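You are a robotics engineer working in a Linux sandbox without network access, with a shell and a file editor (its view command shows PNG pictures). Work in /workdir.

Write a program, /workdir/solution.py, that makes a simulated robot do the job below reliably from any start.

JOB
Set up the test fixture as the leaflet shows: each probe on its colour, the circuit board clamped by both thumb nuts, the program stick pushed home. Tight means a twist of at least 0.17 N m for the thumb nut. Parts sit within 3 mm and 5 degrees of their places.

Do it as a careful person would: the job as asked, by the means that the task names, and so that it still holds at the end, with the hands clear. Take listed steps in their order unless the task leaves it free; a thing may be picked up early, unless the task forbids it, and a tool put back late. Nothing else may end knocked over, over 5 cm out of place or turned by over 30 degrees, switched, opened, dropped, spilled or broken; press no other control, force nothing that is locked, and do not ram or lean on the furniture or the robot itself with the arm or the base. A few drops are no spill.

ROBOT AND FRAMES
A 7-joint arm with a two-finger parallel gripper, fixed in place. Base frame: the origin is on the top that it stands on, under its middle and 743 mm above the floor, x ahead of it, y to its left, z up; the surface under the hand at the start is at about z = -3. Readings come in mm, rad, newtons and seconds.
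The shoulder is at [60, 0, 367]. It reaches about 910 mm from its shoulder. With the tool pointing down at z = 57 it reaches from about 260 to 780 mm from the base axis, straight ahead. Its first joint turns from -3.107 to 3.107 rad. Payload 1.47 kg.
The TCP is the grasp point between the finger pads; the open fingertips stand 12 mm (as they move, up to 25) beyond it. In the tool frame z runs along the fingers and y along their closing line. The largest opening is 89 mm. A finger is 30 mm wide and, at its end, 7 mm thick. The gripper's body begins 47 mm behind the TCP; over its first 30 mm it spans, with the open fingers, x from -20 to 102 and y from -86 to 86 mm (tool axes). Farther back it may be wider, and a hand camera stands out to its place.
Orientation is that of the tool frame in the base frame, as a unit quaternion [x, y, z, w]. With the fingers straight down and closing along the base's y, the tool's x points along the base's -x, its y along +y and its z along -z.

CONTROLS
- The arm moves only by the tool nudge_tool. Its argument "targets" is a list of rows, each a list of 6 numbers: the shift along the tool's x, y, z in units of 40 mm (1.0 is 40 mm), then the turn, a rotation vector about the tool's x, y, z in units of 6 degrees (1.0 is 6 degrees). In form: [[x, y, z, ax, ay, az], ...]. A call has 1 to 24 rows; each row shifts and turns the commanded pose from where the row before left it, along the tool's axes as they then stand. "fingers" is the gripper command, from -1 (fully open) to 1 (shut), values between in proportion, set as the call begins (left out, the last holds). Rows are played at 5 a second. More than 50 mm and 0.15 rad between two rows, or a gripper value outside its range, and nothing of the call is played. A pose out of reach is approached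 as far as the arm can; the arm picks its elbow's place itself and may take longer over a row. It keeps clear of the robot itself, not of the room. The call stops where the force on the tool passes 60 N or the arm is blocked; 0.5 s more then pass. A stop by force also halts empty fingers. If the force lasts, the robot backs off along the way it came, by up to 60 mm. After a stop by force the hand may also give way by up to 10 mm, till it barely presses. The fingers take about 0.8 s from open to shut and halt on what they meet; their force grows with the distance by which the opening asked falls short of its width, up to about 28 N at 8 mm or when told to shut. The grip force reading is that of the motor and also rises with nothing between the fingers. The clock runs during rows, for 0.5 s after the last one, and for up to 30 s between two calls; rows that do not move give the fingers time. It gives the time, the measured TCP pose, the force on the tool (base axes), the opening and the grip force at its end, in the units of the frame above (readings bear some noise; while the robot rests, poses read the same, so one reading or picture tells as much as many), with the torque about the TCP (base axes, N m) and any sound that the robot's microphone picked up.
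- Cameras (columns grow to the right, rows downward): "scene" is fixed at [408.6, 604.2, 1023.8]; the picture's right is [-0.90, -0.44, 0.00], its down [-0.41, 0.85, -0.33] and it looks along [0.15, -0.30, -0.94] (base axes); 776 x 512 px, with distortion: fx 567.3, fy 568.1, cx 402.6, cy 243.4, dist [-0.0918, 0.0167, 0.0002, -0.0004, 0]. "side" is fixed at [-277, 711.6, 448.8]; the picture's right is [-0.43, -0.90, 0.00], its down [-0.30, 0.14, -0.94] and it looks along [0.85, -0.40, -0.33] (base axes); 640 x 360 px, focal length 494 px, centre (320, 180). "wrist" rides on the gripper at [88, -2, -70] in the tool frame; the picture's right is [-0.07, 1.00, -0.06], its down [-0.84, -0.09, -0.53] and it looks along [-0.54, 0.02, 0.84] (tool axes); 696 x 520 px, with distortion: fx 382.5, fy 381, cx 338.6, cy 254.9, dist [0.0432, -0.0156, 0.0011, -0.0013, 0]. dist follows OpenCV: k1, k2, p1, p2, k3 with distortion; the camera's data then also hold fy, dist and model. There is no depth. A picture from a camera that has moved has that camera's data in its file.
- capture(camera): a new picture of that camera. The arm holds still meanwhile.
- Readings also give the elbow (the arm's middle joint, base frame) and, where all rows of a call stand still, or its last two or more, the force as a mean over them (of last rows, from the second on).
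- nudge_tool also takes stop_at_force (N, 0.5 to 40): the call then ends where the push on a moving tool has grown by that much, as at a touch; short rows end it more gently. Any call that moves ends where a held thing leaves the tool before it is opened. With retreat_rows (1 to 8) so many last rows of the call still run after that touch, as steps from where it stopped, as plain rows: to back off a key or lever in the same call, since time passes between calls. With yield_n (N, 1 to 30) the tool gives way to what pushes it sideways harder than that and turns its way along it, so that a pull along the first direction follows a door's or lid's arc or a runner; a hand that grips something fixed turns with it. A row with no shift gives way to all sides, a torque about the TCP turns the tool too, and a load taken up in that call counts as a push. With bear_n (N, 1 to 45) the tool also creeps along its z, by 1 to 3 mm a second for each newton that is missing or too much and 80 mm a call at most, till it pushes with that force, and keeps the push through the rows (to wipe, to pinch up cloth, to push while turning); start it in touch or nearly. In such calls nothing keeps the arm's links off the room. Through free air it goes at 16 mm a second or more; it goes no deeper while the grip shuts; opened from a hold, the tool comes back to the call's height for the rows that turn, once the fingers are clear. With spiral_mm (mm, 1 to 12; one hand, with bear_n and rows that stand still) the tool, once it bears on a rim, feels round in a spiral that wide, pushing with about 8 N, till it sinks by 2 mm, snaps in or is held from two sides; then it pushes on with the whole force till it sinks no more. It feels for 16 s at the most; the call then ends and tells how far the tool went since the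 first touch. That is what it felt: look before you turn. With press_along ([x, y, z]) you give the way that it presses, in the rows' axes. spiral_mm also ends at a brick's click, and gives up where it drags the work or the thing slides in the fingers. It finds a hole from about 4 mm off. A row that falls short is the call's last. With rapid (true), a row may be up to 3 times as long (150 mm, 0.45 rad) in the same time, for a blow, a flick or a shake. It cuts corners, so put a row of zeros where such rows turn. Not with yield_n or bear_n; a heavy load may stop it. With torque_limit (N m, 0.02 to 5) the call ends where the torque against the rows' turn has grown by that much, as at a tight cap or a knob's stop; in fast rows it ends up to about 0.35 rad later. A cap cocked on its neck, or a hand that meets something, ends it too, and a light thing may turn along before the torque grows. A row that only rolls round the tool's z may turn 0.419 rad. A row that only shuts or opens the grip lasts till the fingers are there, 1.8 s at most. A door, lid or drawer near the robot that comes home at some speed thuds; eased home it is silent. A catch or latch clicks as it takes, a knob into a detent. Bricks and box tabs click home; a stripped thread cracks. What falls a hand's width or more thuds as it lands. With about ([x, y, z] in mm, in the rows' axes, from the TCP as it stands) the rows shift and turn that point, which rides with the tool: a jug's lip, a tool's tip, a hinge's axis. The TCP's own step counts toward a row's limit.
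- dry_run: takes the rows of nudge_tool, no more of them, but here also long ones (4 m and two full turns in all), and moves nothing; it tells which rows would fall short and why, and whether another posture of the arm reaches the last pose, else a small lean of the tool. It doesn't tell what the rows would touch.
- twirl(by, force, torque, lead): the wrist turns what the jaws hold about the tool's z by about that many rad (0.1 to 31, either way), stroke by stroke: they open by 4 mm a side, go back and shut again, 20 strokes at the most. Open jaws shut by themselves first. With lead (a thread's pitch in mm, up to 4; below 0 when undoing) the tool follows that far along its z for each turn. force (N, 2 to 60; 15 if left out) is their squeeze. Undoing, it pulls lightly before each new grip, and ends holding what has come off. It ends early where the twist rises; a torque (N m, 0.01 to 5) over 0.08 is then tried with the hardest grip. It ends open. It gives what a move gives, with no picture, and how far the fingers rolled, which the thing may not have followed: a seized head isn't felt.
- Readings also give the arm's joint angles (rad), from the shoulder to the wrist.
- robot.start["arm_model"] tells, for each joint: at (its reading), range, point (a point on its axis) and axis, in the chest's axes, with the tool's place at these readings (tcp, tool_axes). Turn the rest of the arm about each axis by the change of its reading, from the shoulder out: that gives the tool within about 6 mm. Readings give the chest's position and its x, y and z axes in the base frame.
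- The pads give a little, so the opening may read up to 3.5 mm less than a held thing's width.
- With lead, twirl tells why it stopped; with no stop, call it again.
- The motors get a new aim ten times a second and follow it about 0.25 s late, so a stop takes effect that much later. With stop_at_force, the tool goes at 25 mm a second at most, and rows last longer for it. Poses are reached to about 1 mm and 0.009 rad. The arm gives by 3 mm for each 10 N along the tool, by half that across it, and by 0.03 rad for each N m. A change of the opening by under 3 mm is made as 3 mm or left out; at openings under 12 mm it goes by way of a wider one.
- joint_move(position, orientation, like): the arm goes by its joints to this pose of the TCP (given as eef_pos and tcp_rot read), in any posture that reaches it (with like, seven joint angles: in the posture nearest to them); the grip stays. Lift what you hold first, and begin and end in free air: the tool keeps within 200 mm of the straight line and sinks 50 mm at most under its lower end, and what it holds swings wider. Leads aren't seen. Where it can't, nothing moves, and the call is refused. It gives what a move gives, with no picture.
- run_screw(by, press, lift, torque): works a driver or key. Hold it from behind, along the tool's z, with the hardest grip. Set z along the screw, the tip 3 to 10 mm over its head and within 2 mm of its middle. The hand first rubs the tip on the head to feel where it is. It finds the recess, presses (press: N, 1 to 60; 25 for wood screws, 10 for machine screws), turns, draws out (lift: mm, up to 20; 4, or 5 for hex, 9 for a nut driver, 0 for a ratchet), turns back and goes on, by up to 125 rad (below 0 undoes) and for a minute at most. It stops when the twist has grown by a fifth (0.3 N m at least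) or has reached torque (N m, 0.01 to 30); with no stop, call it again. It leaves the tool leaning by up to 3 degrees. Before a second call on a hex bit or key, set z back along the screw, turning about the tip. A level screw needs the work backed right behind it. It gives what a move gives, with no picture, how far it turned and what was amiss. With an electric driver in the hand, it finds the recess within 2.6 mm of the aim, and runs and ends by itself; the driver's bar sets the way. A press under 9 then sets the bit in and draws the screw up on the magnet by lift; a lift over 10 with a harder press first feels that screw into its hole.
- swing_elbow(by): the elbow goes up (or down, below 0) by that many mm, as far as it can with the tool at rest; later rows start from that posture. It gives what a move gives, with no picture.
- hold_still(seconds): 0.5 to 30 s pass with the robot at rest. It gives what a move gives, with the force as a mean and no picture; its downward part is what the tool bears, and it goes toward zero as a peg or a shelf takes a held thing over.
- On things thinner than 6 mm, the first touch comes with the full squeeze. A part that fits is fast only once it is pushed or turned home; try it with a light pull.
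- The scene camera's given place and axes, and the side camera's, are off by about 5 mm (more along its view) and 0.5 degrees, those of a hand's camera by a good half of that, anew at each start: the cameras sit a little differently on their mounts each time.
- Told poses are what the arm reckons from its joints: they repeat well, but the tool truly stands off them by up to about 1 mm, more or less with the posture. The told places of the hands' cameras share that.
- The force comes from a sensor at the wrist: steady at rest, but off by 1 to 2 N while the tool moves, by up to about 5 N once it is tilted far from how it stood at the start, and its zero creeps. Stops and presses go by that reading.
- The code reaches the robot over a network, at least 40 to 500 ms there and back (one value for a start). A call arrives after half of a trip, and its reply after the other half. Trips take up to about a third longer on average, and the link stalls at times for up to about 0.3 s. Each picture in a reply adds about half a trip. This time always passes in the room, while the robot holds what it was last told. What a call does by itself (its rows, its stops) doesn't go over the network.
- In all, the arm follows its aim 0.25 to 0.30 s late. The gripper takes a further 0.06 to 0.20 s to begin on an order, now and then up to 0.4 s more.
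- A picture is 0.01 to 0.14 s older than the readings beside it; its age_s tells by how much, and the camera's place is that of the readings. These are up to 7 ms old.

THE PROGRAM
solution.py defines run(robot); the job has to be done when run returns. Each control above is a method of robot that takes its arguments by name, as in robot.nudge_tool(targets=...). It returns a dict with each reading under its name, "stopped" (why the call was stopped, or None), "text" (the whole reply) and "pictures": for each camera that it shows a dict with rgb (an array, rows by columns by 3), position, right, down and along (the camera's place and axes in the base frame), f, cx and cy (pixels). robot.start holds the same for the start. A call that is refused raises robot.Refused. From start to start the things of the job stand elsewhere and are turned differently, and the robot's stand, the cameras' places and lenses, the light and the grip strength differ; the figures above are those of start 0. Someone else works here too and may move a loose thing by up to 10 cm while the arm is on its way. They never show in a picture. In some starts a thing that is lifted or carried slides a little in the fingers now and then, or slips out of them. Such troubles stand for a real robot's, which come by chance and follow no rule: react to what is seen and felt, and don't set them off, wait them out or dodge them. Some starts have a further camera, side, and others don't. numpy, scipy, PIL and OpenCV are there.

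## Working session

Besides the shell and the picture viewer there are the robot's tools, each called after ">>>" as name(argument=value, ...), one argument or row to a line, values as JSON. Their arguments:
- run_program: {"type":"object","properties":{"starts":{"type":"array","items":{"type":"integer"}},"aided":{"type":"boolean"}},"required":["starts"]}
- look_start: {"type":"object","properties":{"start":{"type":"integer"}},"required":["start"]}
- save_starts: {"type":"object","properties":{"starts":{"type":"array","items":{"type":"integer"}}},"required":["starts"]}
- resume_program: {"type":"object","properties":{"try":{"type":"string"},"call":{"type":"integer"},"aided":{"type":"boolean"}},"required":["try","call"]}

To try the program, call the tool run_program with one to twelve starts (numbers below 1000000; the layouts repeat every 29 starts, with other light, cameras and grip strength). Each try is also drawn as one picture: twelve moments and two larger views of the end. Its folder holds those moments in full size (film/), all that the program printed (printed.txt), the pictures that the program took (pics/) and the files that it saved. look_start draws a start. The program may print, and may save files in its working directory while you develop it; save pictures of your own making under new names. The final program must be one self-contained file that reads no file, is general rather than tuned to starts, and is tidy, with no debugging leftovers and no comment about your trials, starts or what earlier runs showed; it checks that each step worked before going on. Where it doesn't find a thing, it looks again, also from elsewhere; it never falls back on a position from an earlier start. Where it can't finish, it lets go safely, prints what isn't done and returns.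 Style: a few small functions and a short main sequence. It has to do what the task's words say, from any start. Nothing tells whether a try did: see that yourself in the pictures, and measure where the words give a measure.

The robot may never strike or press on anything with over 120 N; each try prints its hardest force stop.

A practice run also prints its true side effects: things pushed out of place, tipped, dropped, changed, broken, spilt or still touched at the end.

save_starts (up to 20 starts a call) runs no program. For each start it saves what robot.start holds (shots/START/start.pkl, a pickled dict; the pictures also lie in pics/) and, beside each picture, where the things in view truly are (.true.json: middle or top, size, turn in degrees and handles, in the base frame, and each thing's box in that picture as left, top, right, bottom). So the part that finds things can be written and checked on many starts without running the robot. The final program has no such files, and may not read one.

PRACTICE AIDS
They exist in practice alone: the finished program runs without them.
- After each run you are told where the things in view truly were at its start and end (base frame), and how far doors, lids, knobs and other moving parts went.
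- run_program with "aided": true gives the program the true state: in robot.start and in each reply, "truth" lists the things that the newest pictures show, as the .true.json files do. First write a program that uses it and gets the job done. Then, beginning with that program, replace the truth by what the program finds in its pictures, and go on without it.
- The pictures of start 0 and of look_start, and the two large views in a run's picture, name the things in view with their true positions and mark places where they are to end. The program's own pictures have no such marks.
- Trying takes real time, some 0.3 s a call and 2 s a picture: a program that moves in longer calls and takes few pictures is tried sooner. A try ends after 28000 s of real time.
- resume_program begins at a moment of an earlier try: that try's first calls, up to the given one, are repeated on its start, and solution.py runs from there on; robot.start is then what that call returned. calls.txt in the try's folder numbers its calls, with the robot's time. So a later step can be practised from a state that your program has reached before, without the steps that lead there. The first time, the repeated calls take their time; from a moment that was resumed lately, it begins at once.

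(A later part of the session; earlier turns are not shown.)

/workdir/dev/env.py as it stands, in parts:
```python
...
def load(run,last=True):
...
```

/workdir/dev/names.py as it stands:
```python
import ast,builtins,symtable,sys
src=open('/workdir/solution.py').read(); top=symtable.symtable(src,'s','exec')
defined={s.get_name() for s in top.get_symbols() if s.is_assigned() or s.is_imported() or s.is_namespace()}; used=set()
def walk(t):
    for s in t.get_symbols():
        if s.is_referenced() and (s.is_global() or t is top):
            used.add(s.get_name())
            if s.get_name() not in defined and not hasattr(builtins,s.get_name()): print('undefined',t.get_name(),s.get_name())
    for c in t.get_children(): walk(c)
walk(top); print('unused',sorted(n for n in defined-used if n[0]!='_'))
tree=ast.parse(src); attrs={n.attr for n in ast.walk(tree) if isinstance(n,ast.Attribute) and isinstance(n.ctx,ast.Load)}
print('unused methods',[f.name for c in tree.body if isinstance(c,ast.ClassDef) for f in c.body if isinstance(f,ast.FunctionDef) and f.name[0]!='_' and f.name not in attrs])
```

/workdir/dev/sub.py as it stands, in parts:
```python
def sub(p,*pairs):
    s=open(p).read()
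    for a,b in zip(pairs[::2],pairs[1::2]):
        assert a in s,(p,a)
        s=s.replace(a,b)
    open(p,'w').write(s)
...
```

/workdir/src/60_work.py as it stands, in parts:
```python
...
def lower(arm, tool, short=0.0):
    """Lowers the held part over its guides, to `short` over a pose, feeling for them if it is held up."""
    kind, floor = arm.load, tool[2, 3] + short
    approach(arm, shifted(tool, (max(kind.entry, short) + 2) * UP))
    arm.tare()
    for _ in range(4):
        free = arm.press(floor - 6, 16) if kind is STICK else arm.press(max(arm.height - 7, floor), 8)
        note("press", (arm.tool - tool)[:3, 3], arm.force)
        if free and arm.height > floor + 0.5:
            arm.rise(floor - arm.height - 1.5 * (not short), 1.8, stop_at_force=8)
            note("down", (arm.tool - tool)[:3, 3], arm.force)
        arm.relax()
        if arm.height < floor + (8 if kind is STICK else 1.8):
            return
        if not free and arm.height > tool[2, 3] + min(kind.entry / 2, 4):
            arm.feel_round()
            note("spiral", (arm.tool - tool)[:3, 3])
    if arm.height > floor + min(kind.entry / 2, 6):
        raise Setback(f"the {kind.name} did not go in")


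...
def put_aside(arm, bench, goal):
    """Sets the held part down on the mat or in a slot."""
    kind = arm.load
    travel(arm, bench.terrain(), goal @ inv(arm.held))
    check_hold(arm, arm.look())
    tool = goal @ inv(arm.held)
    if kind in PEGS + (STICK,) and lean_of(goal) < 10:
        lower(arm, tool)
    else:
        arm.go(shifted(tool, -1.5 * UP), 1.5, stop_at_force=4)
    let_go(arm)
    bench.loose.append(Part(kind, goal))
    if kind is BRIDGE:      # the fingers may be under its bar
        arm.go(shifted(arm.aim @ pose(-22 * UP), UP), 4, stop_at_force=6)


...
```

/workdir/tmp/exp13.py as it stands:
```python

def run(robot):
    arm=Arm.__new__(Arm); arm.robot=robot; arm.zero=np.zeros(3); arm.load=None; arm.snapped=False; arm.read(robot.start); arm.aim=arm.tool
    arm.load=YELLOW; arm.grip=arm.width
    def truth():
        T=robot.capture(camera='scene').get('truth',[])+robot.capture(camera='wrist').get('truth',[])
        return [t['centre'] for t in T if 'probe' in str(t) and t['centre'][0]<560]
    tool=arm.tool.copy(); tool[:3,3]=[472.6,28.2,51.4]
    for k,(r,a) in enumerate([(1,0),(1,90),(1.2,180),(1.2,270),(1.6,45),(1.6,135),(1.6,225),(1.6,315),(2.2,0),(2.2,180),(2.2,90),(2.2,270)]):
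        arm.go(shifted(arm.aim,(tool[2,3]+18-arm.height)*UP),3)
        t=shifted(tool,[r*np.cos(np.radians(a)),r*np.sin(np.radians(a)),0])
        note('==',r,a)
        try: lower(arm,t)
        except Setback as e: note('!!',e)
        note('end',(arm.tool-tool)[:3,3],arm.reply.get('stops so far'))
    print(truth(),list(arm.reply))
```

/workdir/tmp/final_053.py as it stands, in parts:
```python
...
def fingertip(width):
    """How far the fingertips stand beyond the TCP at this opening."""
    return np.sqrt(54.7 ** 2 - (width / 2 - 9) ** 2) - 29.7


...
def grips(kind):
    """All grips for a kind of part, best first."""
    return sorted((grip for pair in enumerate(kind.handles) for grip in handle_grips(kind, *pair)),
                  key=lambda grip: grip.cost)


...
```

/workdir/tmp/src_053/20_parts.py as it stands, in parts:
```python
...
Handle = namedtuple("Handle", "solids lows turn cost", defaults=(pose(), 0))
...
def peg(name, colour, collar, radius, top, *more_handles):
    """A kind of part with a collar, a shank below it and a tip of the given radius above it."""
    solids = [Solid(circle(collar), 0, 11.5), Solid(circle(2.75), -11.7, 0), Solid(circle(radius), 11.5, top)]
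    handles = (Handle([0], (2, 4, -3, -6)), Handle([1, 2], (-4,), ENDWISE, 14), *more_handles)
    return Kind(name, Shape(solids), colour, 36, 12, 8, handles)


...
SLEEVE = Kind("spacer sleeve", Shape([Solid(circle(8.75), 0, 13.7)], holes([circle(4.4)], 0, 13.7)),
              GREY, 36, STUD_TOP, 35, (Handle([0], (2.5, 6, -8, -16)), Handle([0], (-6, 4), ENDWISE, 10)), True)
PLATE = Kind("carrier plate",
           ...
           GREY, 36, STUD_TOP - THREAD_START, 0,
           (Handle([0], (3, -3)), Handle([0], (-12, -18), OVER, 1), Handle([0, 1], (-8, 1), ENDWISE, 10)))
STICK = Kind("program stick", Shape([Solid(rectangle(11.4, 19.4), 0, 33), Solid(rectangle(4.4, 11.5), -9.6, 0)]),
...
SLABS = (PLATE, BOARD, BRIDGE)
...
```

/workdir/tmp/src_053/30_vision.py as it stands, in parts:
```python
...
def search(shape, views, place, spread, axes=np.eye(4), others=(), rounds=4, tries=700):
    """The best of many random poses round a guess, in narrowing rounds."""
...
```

```bash
cd /workdir; cat src/45_plan.py; cat src/58_choose.py
```

```text
# ---------------------------------------------------------------- keeping clear

@lru_cache(maxsize=None)
def hand_points(*widths):
    """Points on the hand in the tool's frame, with its fingers at each of the openings."""
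    span = 122 + 0.67 * max(widths)
    housing = [Solid(rectangle(60, 110), -100, -45), Solid(rectangle(38, span), -70, -37),
               Solid(rectangle(42, 48, 90), -90, -45), Solid(rectangle(60, 48, 55), -105, -75),
               Solid(rectangle(32, 60, -48), -128, -72), Solid(circle(52), -300, -100)]
    fingers = [solid.skin(4 if solid.high > 12 else 6) for width in widths for solid in finger_solids(width)]
    body = [solid.skin(7 if solid.high > -60 else 9 if solid.low > -200 else 16) for solid in housing]
    return np.vstack(fingers + body)


@lru_cache(maxsize=None)
def tip_corners(width):
    return np.vstack([solid.corners for solid in finger_solids(width)[:2]])


class Terrain:
    """The heights of everything on the bench, widened by several margins."""
    PENALTIES = {-2: np.inf, 0: 20, 1: 4, 3: 1.5, 8: 0.7}

    def __init__(self, frame, bodies, shunned):
        self.chart, self.shunned = Chart(frame, (-700, -500), (700, 500)), shunned
        self.to_cells = inv(frame @ pose([*self.chart.low, 0]))
        self.layers = {0: self.chart.heights(bodies)}

    def layer(self, margin):
        if margin not in self.layers:
            disc = cv2.getStructuringElement(cv2.MORPH_ELLIPSE * (margin < 20), (2 * abs(margin) + 1,) * 2)
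            self.layers[margin] = (cv2.dilate if margin > 0 else cv2.erode)(self.layers[0], disc)
        return self.layers[margin]

    def depth(self, tools, points, *margins):
        """How far points carried by each tool pose would have to rise to be clear, for each margin."""
        local = carry(np.float32(self.to_cells @ tools), np.float32(points))
        cells = np.rint(local[..., :2])
        depths = [(sample(self.layer(margin), cells) - local[..., 2]).max(-1) for margin in margins]
        return depths[0] if len(margins) == 1 else np.array(depths)

    def cost(self, tools, points, limit=np.inf):
        """How awkward each pose of the tool is, for the arm and for the things near it."""
        costs = strain(tools)
        for tool in self.shunned:
            apart = tools - tool
            costs += 5 * (norm(apart[:, :2, 3], axis=1) < 15) * (norm(apart[:, :3, :3], axis=(1, 2)) < 0.6)
        usable = costs < limit
        if usable.any():
            touching = self.depth(tools[usable], points, *self.PENALTIES).T > -0.3
            costs[usable] += np.where(touching, list(self.PENALTIES.values()), 0).sum(1)
        return np.where(costs < limit, costs, np.inf)

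    def above(self, tool, points, room=12):
        """The pose raised into free air."""
        return shifted(tool, max(self.depth(tool, points, 8) + room, 0) * UP)


def carried_points(arm):
    """Points on the hand and on what it holds, in the tool's frame."""
    load = [carry(arm.held, solid.skin(6)) for solid in arm.load.shape.solids] if arm.load else []
    return np.vstack([hand_points(round(arm.width))] + load)


def eased(arm, tool):
    """A pose and its posture (or None), moved away from the base if the arm would be too cramped."""
    outward = (tool[:3, 3] - SHOULDER) * [1, 1, 0]
    for shift in range(0, 130, 12):
        at = shifted(tool, shift * unit(outward))
        joints = arm.chain.solve(at)
        if norm(outward) + shift > 400 if joints is None else joints[3] < FOLDED and joints[1] > LEANT_BACK:
            break
    return at, joints


def route(arm, terrain, start, end):
    """Poses and postures that lead from one pose in free air to another, as low as is safe, or None."""
    points, goal = carried_points(arm), (end, arm.chain.solve(end))
    short = norm(eased(arm, end)[0] - end)
    for extra in (0, 15, 30, 50, 80, 120, 180, 260) if short < 40 and goal[1] is not None else ():
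        floor = min(start[2, 3], end[2, 3]) + extra
        first, last = (shifted(tool, max(floor - tool[2, 3], 0) * UP) for tool in (start, end))
        stops = [first] * bool(floor > start[2, 3]) + stations(first, last) + [end] * bool(floor > end[2, 3])
        way = [eased(arm, stop) for stop in stops] + [goal] * bool(short)
        postures = [arm.joints] + [joints for _, joints in way]
        if all(joints is not None for joints in postures):
            tools, links = arm.chain.forward(np.vstack([np.linspace(a, b, 3 + int(50 * abs(b - a).max()))
                                                        for a, b in zip(postures, postures[1:])]))
            tools = np.vstack([tools] + [line(a, b, 10) for (a, _), (b, _) in zip([(start, None)] + way, way)])
            forearm = np.linspace(links[:, 3], links[:, 5], 8) - 55 * UP
            if terrain.depth(tools, points, 5).max() < -6 and terrain.depth(pose(), forearm, 55).max() < 0:
                return way
    return None


def travel(arm, terrain, target):
    """Rises into free air and goes to a pose, or to free air over it: by the joints or else straight."""
    points = carried_points(arm)
    twisted = abs(arm.joints[2]) > 0.5      # the hand then dips as the elbow comes back from the side
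    for _ in range(2):
        if (lift := terrain.above(arm.tool, points, 70 if twisted else 12)[2, 3] - arm.height) > 3:
            arm.rise(lift, 12)
    way = route(arm, terrain, arm.tool, terrain.above(target, points))
    if not way or any(arm.swing(stop, joints) and arm.glide(stop) for stop, joints in way):
        terrain.shunned.append(target)
        raise Blocked("there is no clear way for the arm")


def approach(arm, target):
    """Goes the last stretch straight and by feel, then trims what is left of the error."""
    if arm.go(target, 5, stop_at_force=7):
        note("met", (arm.tool - target)[:3, 3], arm.force, np.array(arm.reply["moment"]) * 100, str(arm.reply["stopped"])[:40], arm.joints)
        raise Setback("the hand met something on its way down")
    for _ in range(3):
        error = (target - arm.tool)[:3, 3]
        if norm(error * [1, 1, 0.5]) > 0.45:
            arm.go(shifted(arm.aim, 0.7 * error))


# ---------------------------------------------------------------- choosing a grip

GAPS = [(16, 0), (7, 1.5)]      # how much wider than a part the jaws may open, and the cost of that


Grip = namedtuple("Grip", "cost tool width group")      # the tool in a part's frame; a group's grips are much alike


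def handle_grips(kind, number, handle):
    """The grips that hold a part well enough by one of its handles."""
    corners = np.vstack([kind.shape.solids[index].corners for index in handle.solids]) @ handle.turn[:3, :3]
    middle, (length, width, height) = (corners.min(0) + corners.max(0)) / 2, np.ptp(corners, axis=0).round(1)
    frame = handle.turn @ pose(middle * [1, 1, 0])
    half, tip = 0 if kind.symmetry > 2 else length / 2, fingertip(width)
    face = np.array(list(itertools.product(np.linspace(-half, half, 1 + int(half)), [0],
                                           middle[2] + np.linspace(-height, height, 12) / 2)))
    choices = np.array(list(itertools.product(
        (0, 180)[:1 + (kind.symmetry == 1)], range(-180, 180, 5), range(len(handle.lows)), range(-44, 45))))
    side, tilt, rank, ahead = choices.T
    tools = twist(np.outer(side, np.eye(6)[5])) @ twist(np.outer(-tilt, np.eye(6)[4])) @ hand(tip * UP, 0)
    tools[:, 0, 3] += ahead
    tools[:, 2, 3] += np.take(handle.lows, rank) + 15 * abs(np.sin(np.radians(tilt)))
    hold = np.array([np.clip(np.minimum(15 - abs(on_pad[:, 0]), tip - on_pad[:, 2]) / 4, 0, 1).mean()
                     for on_pad in (carry(back, face) for back in inv(tools))])
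    hold /= hold[tilt == 0].max()
    off_centre = carry(inv(tools), middle * UP)[:, 0] / max(16, half / 2.5)
    costs = handle.cost + 2.5 * np.log(np.clip(hold, 0.05, 1)) ** 2 + abs(tilt) / 25 + rank + off_centre ** 2
    usable = (hold > 0.07) & (carry(inv(frame @ tools), kind.shape.corners)[..., 2].min(1) > -30)
    points = carry(inv(frame), kind.shape.points)
    beside = points[abs(abs(points[:, 1]) - width / 2 - 13) < 12]      # where the part itself may be in a finger's way
    return [Grip(costs[k], frame @ tools[k], width, (number, *choices[k] // [1, 1, 1, 4]))
            for k in np.flatnonzero(usable) if (abs(carry(inv(tools[k]), beside)[:, ::2]) > [16, tip + 1]).any(1).all()]


@lru_cache(maxsize=None)
def grips(kind):
    """All grips for a kind of part, best first."""
    return sorted((grip for pair in enumerate(kind.handles) for grip in handle_grips(kind, *pair)),
                  key=lambda grip: grip.cost)


def workable(tools):
    """Which poses have the jaws about level and the hand no flatter than its housing allows."""
    tilt = np.degrees(np.arctan2(tools[..., 2, 0], -tools[..., 2, 2]))
    return (abs(tools[..., 2, 1]) < 0.5) & (tilt > -47) & (tilt < 77)


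@dataclass
class Plan:
    """A way to take a part and put it down."""
    cost: float
    part: object
    grip: np.ndarray        # the tool in the part's frame
    width: float
    opening: float
    goal: np.ndarray        # the part's pose when it is put down
    final: bool             # or else the part is only put aside


def placings(tools, terrain, width, drop):
    """The cost of letting a part go at each pose of the tool, and how far short of it that must be."""
    releasing = hand_points(round(width), round(width) + GAPS[-1][0])
    shorts = np.clip(terrain.depth(tools, releasing, 0) + 1, 0, drop)
    return 0.8 * shorts + terrain.cost(shifted(tools, shorts[:, None] * UP), releasing), shorts


def plans(part, goals, terrain, final):
    """The better ways to take a part and put it at one of the goals."""
    kind, found, seen, limit = part.kind, [], set(), 80
    starts, ends = part.place @ kind.turns, np.reshape([goal @ kind.turns for goal in goals], (-1, 4, 4))
    for cost, tool, width, group in grips(kind)[:1 if final and kind is NUT else None]:
        if group in seen or cost > limit - 2:
            continue
        firsts, lasts = (places[workable(places @ tool)] for places in (starts, ends))
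        if len(firsts) and len(lasts):
            firsts = firsts[terrain.depth(firsts @ tool, tip_corners(width), -2) < -1.2]
        if len(firsts) and len(lasts):
            seen.add(group)
            taking = np.array([terrain.cost(firsts @ tool, hand_points(width, width + gap), limit - cost) + extra
                               for gap, extra in GAPS])
            if cost + taking.min() < limit:
                putting = cost + placings(lasts @ tool, terrain, width, kind.drop)[0]
                end, taking = putting.argmin(), taking + putting.min()
                limit = min(limit, taking.min() + 1.5)
                found += [Plan(taking[gap, k], part, inv(part.place) @ firsts[k] @ tool, width, width + GAPS[gap][0],
                               lasts[end] @ inv(firsts[k]) @ part.place, final)
                          for gap, k in np.argwhere(taking < limit)]
    return found


def reachable(arm, plan):
    """Whether the arm has postures for both ends of a plan and for the way between them."""
    first, last = plan.part.place @ plan.grip, plan.goal @ plan.grip
    way = stations(shifted(first, 70 * UP), shifted(last, 70 * UP))
    return all(arm.chain.solve(tool) is not None for tool in [first, shifted(first, 50 * UP), *way, last])


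def overhung(part, others):
    """Whether one of the other parts reaches over a part, so that lifting it would upset that one."""
    points = carry(part.place, np.vstack([solid.skin(3) for solid in part.kind.shape.solids])) + 2.5 * UP
    return any(solid.hides(carry(inv(other.place), points), carry(inv(other.place), 1e6 * UP), 1).any()
               for other in others if other is not part for solid in other.kind.shape.solids)


def best_plan(arm, bench, parts, goals, final=False, without=()):
    """The cheapest way to put one of the parts at one of the goals that the arm can reach, or None."""
    options = []
    for part in parts:
        risk = 20 * overhung(part, set(bench.loose) - set(without))
        options += [replace(plan, cost=plan.cost + risk)
                    for plan in plans(part, goals, bench.terrain(part, *without), final)]
    return next((plan for plan in sorted(options, key=lambda plan: plan.cost)[:40] if reachable(arm, plan)), None)


# ---------------------------------------------------------------- choosing the next move

def clearings(bench, *without):
    """The middles of the roomiest free patches of the mat within easy reach."""
    chart = bench.chart
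    room = ndimage.distance_transform_edt(abs(chart.heights(bench.bodies(*without)) - MAT) < 2)
    reach = norm(chart.cells - carry(inv(chart.frame), SHOULDER)[:2], axis=2)
    merit = np.minimum(room, 35 + room / 4) - np.maximum(abs(reach - 440) - 70, 0) / 5
    for _ in range(3):
        cell = chart.cells[np.unravel_index(merit.argmax(), merit.shape)]
        merit[norm(chart.cells - cell, axis=2) < 70] = -np.inf
        yield carry(chart.frame, [*cell, MAT])


def free_slots(bench, kind):
    """The free poses of a part in the holes of the rack and the holder, or for the bridge on the rack's brink."""
    bores = [pose([*hole, RACK - MAT]) for hole in RACK_HOLES]
    brinks = [pose([x, y, RACK - MAT], 90 * bool(x)) for x, y in ((77, 0), (-77, 0), (0, -32), (0, 32))]
    slots = {HOLDER.shape: [pose(13 * UP, 90)] * (kind is STICK or kind in PEGS),
             PEG_RACK.shape: bores * (kind in PEGS) + brinks * (kind is BRIDGE)}
    places = [place @ slot for shape, place in bench.furniture for slot in slots.get(shape, [])]
    return [place for place in places if all(norm((place - part.place)[:3, 3]) > 18 for part in bench.loose)]


def is_upright(part):
    return lean_of(part.place @ part.kind.turns).min() < 45


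def resting_places(bench, part):
    """Poses in which a part can be left for a while."""
    kind = part.kind
    stands = bool(kind.shape.corners[:, 2].min() == 0)
    turns = [pose(heading=heading) for heading in range(0, 360 // kind.symmetry, 30)] * stands
    if not stands or not is_upright(part) and kind not in (PLATE, BOARD):
        side = pose(roll=90) if kind is BRIDGE else pose(tilt=90)
        turns += [pose(heading=turn) @ side for turn in range(0, 360 // (1 + kind.reversible), 30)]
    places = [shifted(resting(kind, turn), spot) for spot in clearings(bench, part) for turn in turns]
    skin = np.vstack([solid.skin(5) for solid in kind.shape.solids])
    depths = bench.terrain(part).depth(np.array(places), skin, 5)
    return [place for place, depth in zip(places, depths) if depth < 1] + free_slots(bench, kind)[:4]


def parking(arm, bench):
    """The best place at which to leave the held part, as it sits in the fingers."""
    kind, terrain = arm.load, bench.terrain()
    for places in ([bench.vacated] * (kind not in PEGS), resting_places(bench, Part(kind, pose(tilt=90)))):
        tools = np.reshape([place @ kind.turns for place in places], (-1, 4, 4)) @ inv(arm.held)
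        tools = tools[workable(tools)]
        costs = placings(tools, terrain, arm.grip, 5)[0] if len(tools) else []
        for index in np.argsort(costs)[:30]:
            if np.isfinite(costs[index]) and arm.chain.solve(tools[index]) is not None:
                return tools[index] @ arm.held
    raise Blocked(f"there is no room to put the {kind.name} down")


def detour(arm, bench, part, goals, final=True):
    """A plan that puts a part where it is easier to take to a goal, with the cost of both moves, or None."""
    terrain = bench.terrain(part)
    onward = [(min([plan.cost for plan in plans(Part(part.kind, place), goals, terrain, final)] + [np.inf]), place)
              for place in resting_places(bench, part) if final or lean_of(place) > 45]
    options = [replace(plan, cost=plan.cost + cost + 2)
               for cost, place in sorted(onward, key=lambda pair: pair[0])[:8]
               if np.isfinite(cost) and (plan := best_plan(arm, bench, [part], [place]))]
    return min(options, key=lambda plan: plan.cost, default=None)


def righting(arm, bench, part, _):
    """A plan that stands a fallen part up, or lays it so that this can be done next, or None."""
    places = [place for place in resting_places(bench, part) if lean_of(place) < 45]
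    if is_upright(part) or not places:
        return None
    plan = best_plan(arm, bench, [part], places) or detour(arm, bench, part, places, False)
    return plan and replace(plan, cost=plan.cost + 15)


def spacing(part, other):
    """The gap between two parts as seen from above."""
    first, second = (carry(each.place, each.kind.shape.body.skin(8))[:, :2] for each in (part, other))
    return norm(first - second[:, None], axis=2).min()


def clearing_away(arm, bench, part, goals):
    """A plan that moves a neighbour well out of a part's way, or None."""
    neighbours = sorted((other for other in bench.loose if other is not part), key=lambda other: spacing(part, other))
    for other in neighbours[:2]:
        freed = best_plan(arm, bench, [part], goals, True, [other])
        places = [place for place in resting_places(bench, other) if spacing(part, Part(other.kind, place)) > 25]
        if freed and (plan := best_plan(arm, bench, [other], places)):
            return replace(plan, cost=plan.cost + freed.cost + 8)
    return None


def choose(arm, bench, kind, goal):
    """The best next move toward having a part of this kind at the goal."""
    parts = [part for part in bench.loose if part.kind is kind]
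    options = [best_plan(arm, bench, parts, [goal], True)]
    for planner, bearable in ((detour, 11 + 4 * (kind is STICK)), (clearing_away, 20), (righting, 50)):
        if not any(plan and plan.cost < bearable for plan in options):
            options += [planner(arm, bench, part, [goal]) for part in parts]
    if not any(options):
        raise Lost(f"no {kind.name} was found that the hand can take")
    return min(filter(None, options), key=lambda plan: plan.cost)
```

```bash
cd /workdir; grep -n "def fingertip" -A22 src/*.py | cut -d- -f3-; python - <<'EOF'
import pickle,sys,numpy as np
sys.path.insert(0,'/workdir/tmp')
import final_053 as S
st=pickle.load(open('runs/055_start1069/states.pkl','rb'))
print([round(s['F'][2,3],2) for s in st], S.fingertip(11.5))
for k in (S.RED,S.SLEEVE,S.NUT): print(S.grips(k)[0].tool[:3,3])
EOF
```

```text
src/30_vision.py:3:def fingertip(width):
    """How far the fingertips stand beyond the TCP at this opening."""
    return np.sqrt(54.7 ** 2 - (width / 2 - 9) ** 2) - 29.7


def finger_solids(width):
    """The stepped fingers in the tool's frame."""
    tip = fingertip(width)
    steps = [(30, 7, 0, 39), (23, 14, 7, 39), (32, 26, 39, 62)]
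    return [Solid(rectangle(wide, thick, 0, side * (width + thick) / 2), tip - far, tip - near)
            for wide, thick, near, far in steps for side in (-1, 1)]


def sample(image, pixels):
    """An image's values at and between its pixels."""
    flat = pixels.reshape(-1, pixels.shape[-2], 2).astype(np.float32)
    values = cv2.remap(image, flat, None, cv2.INTER_LINEAR, borderMode=cv2.BORDER_REPLICATE)
    return values.reshape(pixels.shape[:-1] + image.shape[2:])


def edge_field(tones, knee):
    """Edge strength from 0 to 1 as a vector at twice the angle of the edge's normal."""
    dx = cv2.Scharr(tones, cv2.CV_32F, 1, 0, scale=1 / 32)
[np.float64(26.01), np.float64(26.01), np.float64(26.09), np.float64(26.06), np.float64(25.99), np.float64(25.76), np.float64(25.91), np.float64(25.88), np.float64(25.89), np.float64(25.89), np.float64(25.7), np.float64(26.18), np.float64(26.11), np.float64(26.26), np.float64(25.85), np.float64(25.76), np.float64(25.81), np.float64(25.81)] 24.903365280905536
[ 0.          0.         26.90336528]
[ 0.         0.        27.4994287]
[ 0.          0.         27.88140709]
```

```bash
cd /workdir; python - <<'EOF'
import sys; sys.path.insert(0,'dev')
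from sub import sub
sub('src/20_parts.py','Handle([0], (2, 4, -3, -6))','Handle([0], (3, 4.5, -3, -6))','Handle([0], (2.5, 6, -8, -16))','Handle([0], (3.5, 6, -8, -16))','(Handle([0], (3, -3)),','(Handle([0], (4, -3)),')
sub('src/60_work.py','''    kind, floor = arm.load, tool[2, 3] + short
''','''    kind = arm.load
    short = short if kind in SLABS else min(short + 1.5, kind.drop)     # keeps the fingertips off the seat
    floor = tool[2, 3] + short
''')
EOF
grep -n "^def lower" -A26 src/60_work.py; sed -i 's/51.4\]/52.0]/' tmp/exp13.py; sh dev/mk.sh
```

```text
114:def lower(arm, tool, short=0.0):
115-    """Lowers the held part over its guides, to `short` over a pose, feeling for them if it is held up."""
116-    kind = arm.load
117-    short = short if kind in SLABS else min(short + 1.5, kind.drop)     # keeps the fingertips off the seat
118-    floor = tool[2, 3] + short
119-    approach(arm, shifted(tool, (max(kind.entry, short) + 2) * UP))
120-    arm.tare()
121-    for _ in range(4):
122-        free = arm.press(floor - 6, 16) if kind is STICK else arm.press(max(arm.height - 7, floor), 8)
123-        note("press", (arm.tool - tool)[:3, 3], arm.force)
124-        if free and arm.height > floor + 0.5:
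125-            arm.rise(floor - arm.height - 1.5 * (not short), 1.8, stop_at_force=8)
126-            note("down", (arm.tool - tool)[:3, 3], arm.force)
127-        arm.relax()
128-        if arm.height < floor + (8 if kind is STICK else 1.8):
129-            return
130-        if not free and arm.height > tool[2, 3] + min(kind.entry / 2, 4):
131-            arm.feel_round()
132-            note("spiral", (arm.tool - tool)[:3, 3])
133-    if arm.height > floor + min(kind.entry / 2, 6):
134-        raise Setback(f"the {kind.name} did not go in")
135-
136-
137-def let_go(arm):
138-    arm.load = None
139-    arm.open_to(arm.grip + GAPS[-1][0])
140-
unused []
unused methods []
```

>>> run_program(
  starts=[1069,82,65,6,21],
  aided=true,
)

```text
start 1069: the program ran to its end; ended at 1546 s after 823 calls; force stops 0; side effects: none; picture: runs/059_start1069/film.png
truly, at the start (base frame, mm): red probe middle [737.0, 176.0, 20.0], turned -175.0 degrees; yellow probe middle [691.0, 176.0, 20.0], turned -42.0 degrees; blue probe middle [644.0, 225.0, 20.0], turned 96.0 degrees; blue probe middle [783.0, 177.0, 20.0], turned 162.0 degrees; red probe middle [690.0, 226.0, 20.0], turned 167.0 degrees; yellow probe middle [726.0, 251.0, 18.0], turned -65.0 degrees; locating pin middle [782.0, 227.0, 24.0], turned -41.0 degrees; locating pin middle [645.0, 175.0, 24.0], turned -2.0 degrees; spacer sleeve middle [565.0, 244.0, 9.0], turned -63.0 degrees; spacer sleeve middle [403.0, -31.0, 9.0], turned 104.0 degrees; carrier plate middle [716.0, 35.0, 17.0], turned 150.0 degrees; circuit board middle [241.0, 34.0, 21.0], turned -1.0 degrees; clamp bridge middle [238.0, 131.0, 15.0], turned 7.0 degrees; thumb nut middle [365.0, 259.0, 10.0], turned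 163.0 degrees; thumb nut middle [336.0, 183.0, 10.0], turned 27.0 degrees; program stick middle [284.0, 195.0, 8.0], turned 138.0 degrees
truly, at the end (base frame, mm): red probe middle [480.0, 63.0, 30.0], turned 176.0 degrees; yellow probe middle [481.0, 33.0, 30.0], turned -9.0 degrees; blue probe middle [453.0, 33.0, 30.0], turned 56.0 degrees; blue probe middle [508.0, 64.0, 30.0], turned 172.0 degrees; red probe middle [509.0, 34.0, 30.0], turned 144.0 degrees; yellow probe middle [452.0, 62.0, 30.0], turned -81.0 degrees; locating pin middle [435.0, 38.0, 34.0], turned -88.0 degrees; locating pin middle [529.0, 67.0, 34.0], turned 60.0 degrees; spacer sleeve middle [549.0, 48.0, 33.0], turned -112.0 degrees; spacer sleeve middle [413.0, 46.0, 33.0], turned 101.0 degrees; carrier plate middle [481.0, 48.0, 43.0], turned -179.0 degrees; circuit board middle [481.0, 47.0, 51.0], turned -179.0 degrees; clamp bridge middle [480.0, 47.0, 60.0], turned 1.0 degrees; thumb nut middle [413.0, 47.0, 80.0], turned 166.0 degrees; thumb nut middle [549.0, 49.0, 80.0], turned 111.0 degrees; program stick middle [418.0, 100.0, 39.0], turned 2.0 degrees
The fixture is set up.
real 2641 cpu 143 MB 458

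start 82: the program ran to its end; ended at 1314 s after 874 calls; force stops 0; side effects: none; picture: runs/059_start82/film.png
truly, at the start (base frame, mm): red probe middle [2.0, -449.0, 25.0], turned 171.0 degrees; yellow probe middle [139.0, -465.0, 25.0], turned -55.0 degrees; blue probe middle [48.0, -454.0, 25.0], turned 56.0 degrees; blue probe middle [99.0, -410.0, 25.0], turned -7.0 degrees; red probe middle [8.0, -399.0, 25.0], turned -7.0 degrees; yellow probe middle [54.0, -404.0, 25.0], turned -7.0 degrees; locating pin middle [93.0, -459.0, 29.0], turned -30.0 degrees; locating pin middle [144.0, -392.0, 29.0], turned 38.0 degrees; spacer sleeve middle [470.0, -534.0, 14.0], turned 115.0 degrees; spacer sleeve middle [285.0, -503.0, 14.0], turned -168.0 degrees; carrier plate middle [96.0, -269.0, 22.0], turned -12.0 degrees; circuit board middle [560.0, -318.0, 26.0], turned -7.0 degrees; clamp bridge middle [550.0, -407.0, 20.0], turned -162.0 degrees; thumb nut middle [339.0, -491.0, 15.0], turned 159.0 degrees; thumb nut middle [420.0, -526.0, 15.0], turned 74.0 degrees; program stick middle [447.0, -473.0, 13.0], turned -127.0 degrees
truly, at the end (base frame, mm): red probe middle [297.0, -292.0, 35.0], turned -119.0 degrees; yellow probe middle [325.0, -296.0, 35.0], turned 55.0 degrees; blue probe middle [353.0, -300.0, 35.0], turned 166.0 degrees; blue probe middle [293.0, -322.0, 35.0], turned 103.0 degrees; red probe middle [321.0, -326.0, 35.0], turned 40.0 degrees; yellow probe middle [349.0, -329.0, 35.0], turned -109.0 degrees; locating pin middle [370.0, -307.0, 39.0], turned 34.0 degrees; locating pin middle [273.0, -323.0, 39.0], turned -2.0 degrees; spacer sleeve middle [390.0, -319.0, 38.0], turned 125.0 degrees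; spacer sleeve middle [256.0, -302.0, 38.0], turned -159.0 degrees; carrier plate middle [323.0, -310.0, 48.0], turned -7.0 degrees; circuit board middle [323.0, -310.0, 56.0], turned -7.0 degrees; clamp bridge middle [324.0, -310.0, 65.0], turned 172.0 degrees; thumb nut middle [256.0, -302.0, 85.0], turned -113.0 degrees; thumb nut middle [391.0, -319.0, 85.0], turned 119.0 degrees; program stick middle [378.0, -371.0, 44.0], turned 173.0 degrees
Setback: the thumb nut did not come up freely
Setback: the thumb nut is not where it was seen
The fixture is set up.
real 2335 cpu 152 MB 584

start 65: the program ran to its end; ended at 1694 s after 1062 calls; force stops 0; side effects: none; picture: runs/059_start65/film.png
truly, at the start (base frame, mm): red probe middle [694.0, 175.0, 27.0], turned -14.0 degrees; yellow probe middle [786.0, 167.0, 27.0], turned 175.0 degrees; blue probe middle [832.0, 163.0, 27.0], turned 60.0 degrees; blue probe middle [736.0, 121.0, 27.0], turned 175.0 degrees; red probe middle [740.0, 171.0, 27.0], turned 84.0 degrees; yellow probe middle [695.0, 103.0, 27.0], turned 61.0 degrees; locating pin middle [827.0, 113.0, 32.0], turned 146.0 degrees; locating pin middle [781.0, 117.0, 32.0], turned 5.0 degrees; spacer sleeve middle [484.0, 213.0, 17.0], turned -79.0 degrees; spacer sleeve middle [446.0, -50.0, 17.0], turned -99.0 degrees; carrier plate middle [751.0, -15.0, 25.0], turned -168.0 degrees; circuit board middle [273.0, 28.0, 28.0], turned 6.0 degrees; clamp bridge middle [281.0, 112.0, 23.0], turned -10.0 degrees; thumb nut middle [385.0, 209.0, 18.0], turned 39.0 degrees; thumb nut middle [389.0, 149.0, 18.0], turned 43.0 degrees; program stick middle [302.0, 237.0, 16.0], turned -151.0 degrees
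truly, at the end (base frame, mm): red probe middle [540.0, 1.0, 37.0], turned -23.0 degrees; yellow probe middle [486.0, 35.0, 37.0], turned 34.0 degrees; blue probe middle [542.0, 30.0, 37.0], turned 79.0 degrees; blue probe middle [484.0, 5.0, 37.0], turned -169.0 degrees; red probe middle [515.0, 33.0, 37.0], turned 79.0 degrees; yellow probe middle [512.0, 3.0, 37.0], turned 83.0 degrees; locating pin middle [563.0, 33.0, 42.0], turned 107.0 degrees; locating pin middle [467.0, 13.0, 42.0], turned 100.0 degrees; spacer sleeve middle [581.0, 12.0, 41.0], turned -134.0 degrees; spacer sleeve middle [445.0, 23.0, 41.0], turned -152.0 degrees; carrier plate middle [514.0, 17.0, 50.0], turned 175.0 degrees; circuit board middle [513.0, 17.0, 59.0], turned 175.0 degrees; clamp bridge middle [514.0, 17.0, 67.0], turned -5.0 degrees; thumb nut middle [581.0, 12.0, 88.0], turned 116.0 degrees; thumb nut middle [445.0, 24.0, 88.0], turned 51.0 degrees; program stick middle [456.0, 75.0, 47.0], turned -6.0 degrees
Setback: the locating pin slipped out of the fingers
Setback: the locating pin lies otherwise than planned for
Setback: the program stick slipped out of the fingers
The fixture is set up.
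real 2949 cpu 227 MB 648

start 6: the program ran to its end; ended at 1417 s after 811 calls; force stops 0; side effects: none; picture: runs/059_start6/film.png
truly, at the start (base frame, mm): red probe middle [790.0, 239.0, 26.0], turned 57.0 degrees; yellow probe middle [744.0, 245.0, 26.0], turned 28.0 degrees; blue probe middle [784.0, 190.0, 26.0], turned 105.0 degrees; blue probe middle [693.0, 200.0, 26.0], turned 173.0 degrees; red probe middle [706.0, 275.0, 24.0], turned 102.0 degrees; yellow probe middle [739.0, 195.0, 26.0], turned 109.0 degrees; locating pin middle [653.0, 255.0, 30.0], turned -91.0 degrees; locating pin middle [647.0, 205.0, 30.0], turned 119.0 degrees; spacer sleeve middle [597.0, 257.0, 15.0], turned 143.0 degrees; spacer sleeve middle [443.0, 253.0, 15.0], turned 30.0 degrees; carrier plate middle [704.0, 66.0, 23.0], turned -33.0 degrees; circuit board middle [225.0, 94.0, 27.0], turned -177.0 degrees; clamp bridge middle [253.0, 203.0, 21.0], turned -1.0 degrees; thumb nut middle [403.0, 296.0, 16.0], turned 158.0 degrees; thumb nut middle [353.0, 238.0, 16.0], turned -167.0 degrees; program stick middle [311.0, 151.0, 14.0], turned -175.0 degrees
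truly, at the end (base frame, mm): red probe middle [469.0, 116.0, 36.0], turned 57.0 degrees; yellow probe middle [441.0, 120.0, 36.0], turned 160.0 degrees; blue probe middle [496.0, 113.0, 36.0], turned 104.0 degrees; blue probe middle [437.0, 90.0, 36.0], turned 178.0 degrees; red probe middle [493.0, 84.0, 36.0], turned 90.0 degrees; yellow probe middle [466.0, 87.0, 36.0], turned 131.0 degrees; locating pin middle [517.0, 115.0, 40.0], turned -47.0 degrees; locating pin middle [420.0, 98.0, 40.0], turned -111.0 degrees; spacer sleeve middle [400.0, 109.0, 39.0], turned 98.0 degrees; spacer sleeve middle [535.0, 93.0, 39.0], turned -30.0 degrees; carrier plate middle [467.0, 101.0, 49.0], turned 174.0 degrees; circuit board middle [467.0, 102.0, 57.0], turned 174.0 degrees; clamp bridge middle [468.0, 101.0, 66.0], turned -7.0 degrees; thumb nut middle [535.0, 94.0, 86.0], turned -115.0 degrees; thumb nut middle [400.0, 109.0, 86.0], turned -161.0 degrees; program stick middle [412.0, 161.0, 45.0], turned -7.0 degrees
Setback: there is no clear way for the arm
The fixture is set up.
real 2495 cpu 128 MB 470

start 21: the program ran to its end; ended at 1318 s after 879 calls; force stops 0; side effects: none; picture: runs/059_start21/film.png
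truly, at the start (base frame, mm): red probe middle [617.0, -442.0, 21.0], turned 150.0 degrees; yellow probe middle [685.0, -437.0, 21.0], turned 167.0 degrees; blue probe middle [652.0, -405.0, 21.0], turned -134.0 degrees; blue probe middle [584.0, -410.0, 21.0], turned 153.0 degrees; red probe middle [718.0, -469.0, 21.0], turned 77.0 degrees; yellow probe middle [683.0, -505.0, 21.0], turned -178.0 degrees; locating pin middle [618.0, -374.0, 25.0], turned 136.0 degrees; locating pin middle [650.0, -473.0, 25.0], turned 0.0 degrees; spacer sleeve middle [495.0, -189.0, 0.0], turned 146.0 degrees; spacer sleeve middle [371.0, -167.0, 11.0], turned 162.0 degrees; carrier plate middle [537.0, -554.0, 18.0], turned 162.0 degrees; circuit board middle [194.0, -237.0, 22.0], turned -114.0 degrees; clamp bridge middle [194.0, -327.0, 17.0], turned 136.0 degrees; thumb nut middle [459.0, -253.0, 11.0], turned -51.0 degrees; thumb nut middle [418.0, -190.0, 11.0], turned 104.0 degrees; program stick middle [433.0, -142.0, 10.0], turned 14.0 degrees
truly, at the end (base frame, mm): red probe middle [388.0, -414.0, 31.0], turned 140.0 degrees; yellow probe middle [368.0, -395.0, 31.0], turned 15.0 degrees; blue probe middle [409.0, -393.0, 31.0], turned -126.0 degrees; blue probe middle [348.0, -375.0, 31.0], turned 169.0 degrees; red probe middle [389.0, -373.0, 31.0], turned 73.0 degrees; yellow probe middle [369.0, -353.0, 31.0], turned 41.0 degrees; locating pin middle [426.0, -403.0, 35.0], turned -168.0 degrees; locating pin middle [339.0, -359.0, 35.0], turned 122.0 degrees; spacer sleeve middle [329.0, -337.0, 35.0], turned 87.0 degrees; spacer sleeve middle [428.0, -431.0, 35.0], turned 135.0 degrees; carrier plate middle [378.0, -384.0, 44.0], turned 136.0 degrees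; circuit board middle [378.0, -385.0, 53.0], turned 136.0 degrees; clamp bridge middle [378.0, -385.0, 61.0], turned 136.0 degrees; thumb nut middle [427.0, -431.0, 82.0], turned 46.0 degrees; thumb nut middle [329.0, -337.0, 81.0], turned 175.0 degrees; program stick middle [370.0, -303.0, 40.0], turned -43.0 degrees
Setback: the spacer sleeve lies otherwise than planned for
The fixture is set up.
real 2348 cpu 160 MB 471
```

```bash
cd /workdir; python - <<'EOF'
import glob,re
for f in sorted(glob.glob('runs/059*/log.txt')):
    print(f)
    for line in open(f):
        parts=line.strip().split(' | ')
        if re.search('bear|!!|SLIP|STOP|home|twist at',line):
            keep=[p[:60] for p in parts[1:] if p.startswith(('press','down','bear','felt','spiral','SLIP','STOP','home','heard','twirl','pull','lift','glide','refused','swung'))]
            print('  ',parts[0][:50],' | '.join(keep)[:420])
    ins=[m for line in open(f) if re.search('probe|pin|sleeve',line[:40]) for m in re.findall(r'inspect \(\S+ \S+ (\S+)',line)]
    print('  inspect z',ins)
EOF
```

```text
runs/059_start1069/log.txt
   [66] == spacer sleeve 1.46 True 600.20 press (-0.9 -1.3 51.3) (-0.2 0.8 -0.2) | down (-0.1 -1.1 46.1) (-0.2 -0.4 0.7) | press (-0.2 -1.2 46.2) (-1.7 0.2 8.6) | bear -0.10 (-2.2 0.2 7.6) | felt -46.30 [-0.5, 0.4, -46.2] | spiral (-0.1 -0.7 0.9) | press (-0.1 -0.7 0.9) (-0.2 -0.1 0)
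   [104] == thumb nut 0.39 True 1149.40 press (-0.3 -0.2 -0.8) (-0.6 -0.5 -0.5) | pull 0.10 (4.2 1.3 -8.7) | twirl 19.20  | twirl 14.38  | twirl 2.55 the twist at the wrist rose to the torqu | twirl 0.82 the twist at the wrist rose to the torqu | twirl 0.02 the twist at the wrist rose to the torqu
  inspect z ['-1', '-1', '-0.1', '-0.7', '0', '-0.4', '-1', '-0.8', '0.2', '-0.2']
runs/059_start21/log.txt
   [74] !! the spacer sleeve lies otherwise than plan 
   [109] == thumb nut 0.50 True 953.50 press (-0.2 0.1 0.6) (-1.6 4 9.2) | pull 0.10 (3.7 -4.2 -9.3) | twirl 19.20  | twirl 14.38  | twirl 2.13 the twist at the wrist rose to the torqu | twirl 0.65 the twist at the wrist rose to the torqu | twirl 0.54 the twist at the wrist rose to the torqu | twirl 0.02 the twist at the wrist rose to the torqu
   [121] == program stick 12.95 True 1253.00 press (0.3 0.2 9.3) (-1.7 2.4 17.9) | bear -3.70 (1.5 0.6 5.8) | spiral (-0.5 0.4 5.3) | heard snap | press (-0.1 0.7 0.2) (-1.5 2.2 16.9)
  inspect z ['-0.3', '-0.4', '0', '0.5', '-1.1', '-0.2', '-0.4', '1.2', '0.9', '-0.1']
runs/059_start6/log.txt
   [85] == circuit board 4.37 True 714.70 refused joint_move it found no way there; nothing moved (231 | swung refused: it found no way there; nothing moved (0.6 -0. | STOP 728.40 stopped in row 1: the arm was blocked (arm near  | glide True 11.13 (0.6 0 0.1 3.1 0.7 0 -0.1)
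   [86] !! there is no clear way for the arm 
   [106] == thumb nut 0.40 True 1048.00 press (-0.3 0 0.6) (-3.7 0.4 9.7) | pull 0.20 (5.4 0.8 -10.5) | twirl 19.20  | twirl 14.38  | twirl 1.87 the twist at the wrist rose to the torqu | twirl 0.82 the twist at the wrist rose to the torqu | twirl 0.02 the twist at the wrist rose to the torqu
  inspect z ['0.4', '-0.1', '-0.1', '0.3', '-1', '-0.1', '-0.2', '0.5', '1.2', '-0.4']
runs/059_start65/log.txt
   [63] == locating pin 7.14 True 498.30 SLIP the held thing left the tool; the commanded pose is now
   [65] !! the locating pin slipped out of the finger 
   [86] !! the locating pin lies otherwise than plann 
   [92] == spacer sleeve 1.46 True 756.10 press (0.1 0.2 49.7) (-0.1 -0.1 -0.4) | down (0.5 0 46) (0.1 -0.1 0.3) | press (0.6 0 45.9) (-4.4 0.3 11.7) | bear -13.10 (1.4 -0.7 0) | spiral (-0.6 -0.1 30.3) | press (-0.6 -0.1 22.1) (-0.2 0.2 0) | down (-0.2 -0.4 1.8) (0 -0.2 -0.4)
   [130] == thumb nut 0.37 True 1214.20 press (-0.1 0.3 0.4) (-0.3 -0.5 0.8) | pull 0.00 (5.3 -2.5 -9.7) | twirl 19.20  | twirl 14.38  | twirl 1.87 the twist at the wrist rose to the torqu | twirl 0.93 the twist at the wrist rose to the torqu | twirl 0.00 the twist at the wrist rose to the torqu
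   [141] == program stick 13.08 True 1490.00 SLIP the held thing left the tool; the commanded pose is now
   [143] !! the program stick slipped out of the fing 
   [159] == program stick 13.10 True 1594.00 press (-0.3 0 9.8) (-3.7 -0.1 20.6) | bear 0.00 (-1.4 0.2 6) | felt -4.90 [1.4, 2.3, -5.0] | spiral (-0.4 1.1 5) | heard snap | press (-0.3 1.7 0.9) (-0.7 -0.4 13.8)
  inspect z ['0.6', '0', '0.5', '0.4', '0.1', '0.1', '-0.2', '0.3', '0.5', '-0.1']
runs/059_start82/log.txt
   [18] == secure locating pin 0.85 press (-0.7 0.4 9) (0 3.5 9.9) | bear -8.90 (-0.3 1.4 3.8) | spiral (-1.2 1.6 -1.4) | press (-1.2 1.6 -1.4) (0.2 -0.7 0.1)
   [27] == red probe 0.87 True 163.70 press (-0.2 0.4 9.8) (-2.8 3.4 10.2) | bear -9.00 (-0.7 0.7 3.9) | spiral (-0.5 0 -0.5) | press (-0.5 0 -0.5) (0.7 -0.3 2.6)
   [101] !! the thumb nut did not come up freely 
   [111] !! the thumb nut is not where it was seen 
   [127] == thumb nut 0.39 True 974.80 press (-0.2 0.2 0.2) (1.4 -0.8 -3.7) | pull 0.10 (5 -1.4 -7.6) | twirl 19.20  | twirl 14.38  | twirl 1.89 the twist at the wrist rose to the torqu | twirl 1.10 the twist at the wrist rose to the torqu | twirl 0.02 the twist at the wrist rose to the torqu
  inspect z ['-1', '-0.6', '0.9', '0.6', '0.7', '0.4', '-1.1', '0.1', '-0.4', '1.7']
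```

```bash
cd /workdir; grep -n "STOP" runs/059_start6/log.txt | cut -c1-700; python dev/final.py; cp solution.py tmp/final_060.py; rm -rf tmp/src_060; cp -r src tmp/src_060; diff tmp/final_053.py solution.py
```

```text
13:[85] == circuit board 4.37 True 714.70 | refused joint_move it found no way there; nothing moved (231.6 35.3 97.9 -31.1 -1.6 4.2) | swung refused: it found no way there; nothing moved (0.6 -0.1 0.1 3.1 0.5 0.2 0.2) (0.6 0.1 0.2 3.1 0.9 0 -0.2) | STOP 728.40 stopped in row 1: the arm was blocked (arm near the robot's body); the commanded pose is now the measured one (208.1 29.7 72.3 -26.3 -0.3 1.3) (0.6 0 0.1 3.1 0.7 0 -0.1) | glide True 11.13 (0.6 0 0.1 3.1 0.7 0 -0.1)
unused ['run']
unused methods []
1919 lines; long: []
no doc: ['shifted', 'unit', 'wrap', 'heading_of', 'circle', 'rectangle', 'tip_corners', 'Part', 'is_upright', 'let_go', 'run', 'width', 'turns', 'smooth', 'field', 'project', 'misfit', 'cells', 'index', 'height', 'rows', 'go', 'rise', 'open_to', 'joint_move', 'layer', 'place_in', 'misfit', 'evidence', 'edges', 'parts', 'terrain', 'misfit', 'rank']
longest: [(19, 'update'), (22, 'plans'), (23, 'calibrate'), (24, 'handle_grips'), (24, 'refine'), (24, 'take')]
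[]
224c224
<     handles = (Handle([0], (2, 4, -3, -6)), Handle([1, 2], (-4,), ENDWISE, 14), *more_handles)
---
>     handles = (Handle([0], (3, 4.5, -3, -6)), Handle([1, 2], (-4,), ENDWISE, 14), *more_handles)
235c235
<               GREY, 36, STUD_TOP, 35, (Handle([0], (2.5, 6, -8, -16)), Handle([0], (-6, 4), ENDWISE, 10)), True)
---
>               GREY, 36, STUD_TOP, 35, (Handle([0], (3.5, 6, -8, -16)), Handle([0], (-6, 4), ENDWISE, 10)), True)
256c256
<            (Handle([0], (3, -3)), Handle([0], (-12, -18), OVER, 1), Handle([0, 1], (-8, 1), ENDWISE, 10)))
---
>            (Handle([0], (4, -3)), Handle([0], (-12, -18), OVER, 1), Handle([0, 1], (-8, 1), ENDWISE, 10)))
743,744c743,747
<         """Feels in a small spiral for the hole under the held part."""
<         self.follow([self.aim] * 4, bear_n=8, spiral_mm=2.5, press_along=(-self.aim[2, :3]).tolist())
---
>         """Bears down on the held part and, only if it stays on a rim, feels for its hole in a small spiral."""
>         rim, bearing = self.height, dict(bear_n=8, press_along=(-self.aim[2, :3]).tolist())
>         self.follow([self.aim] * 4, **bearing)
>         if self.height > rim - 2:
>             self.follow([self.aim] * 4, spiral_mm=2.5, **bearing)
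1631c1634,1636
<     kind, floor = arm.load, tool[2, 3] + short
---
>     kind = arm.load
>     short = short if kind in SLABS else min(short + 1.5, kind.drop)     # keeps the fingertips off the seat
>     floor = tool[2, 3] + short
1641c1646
<         if not free:
---
>         if not free and arm.height > tool[2, 3] + min(kind.entry / 2, 4):
```

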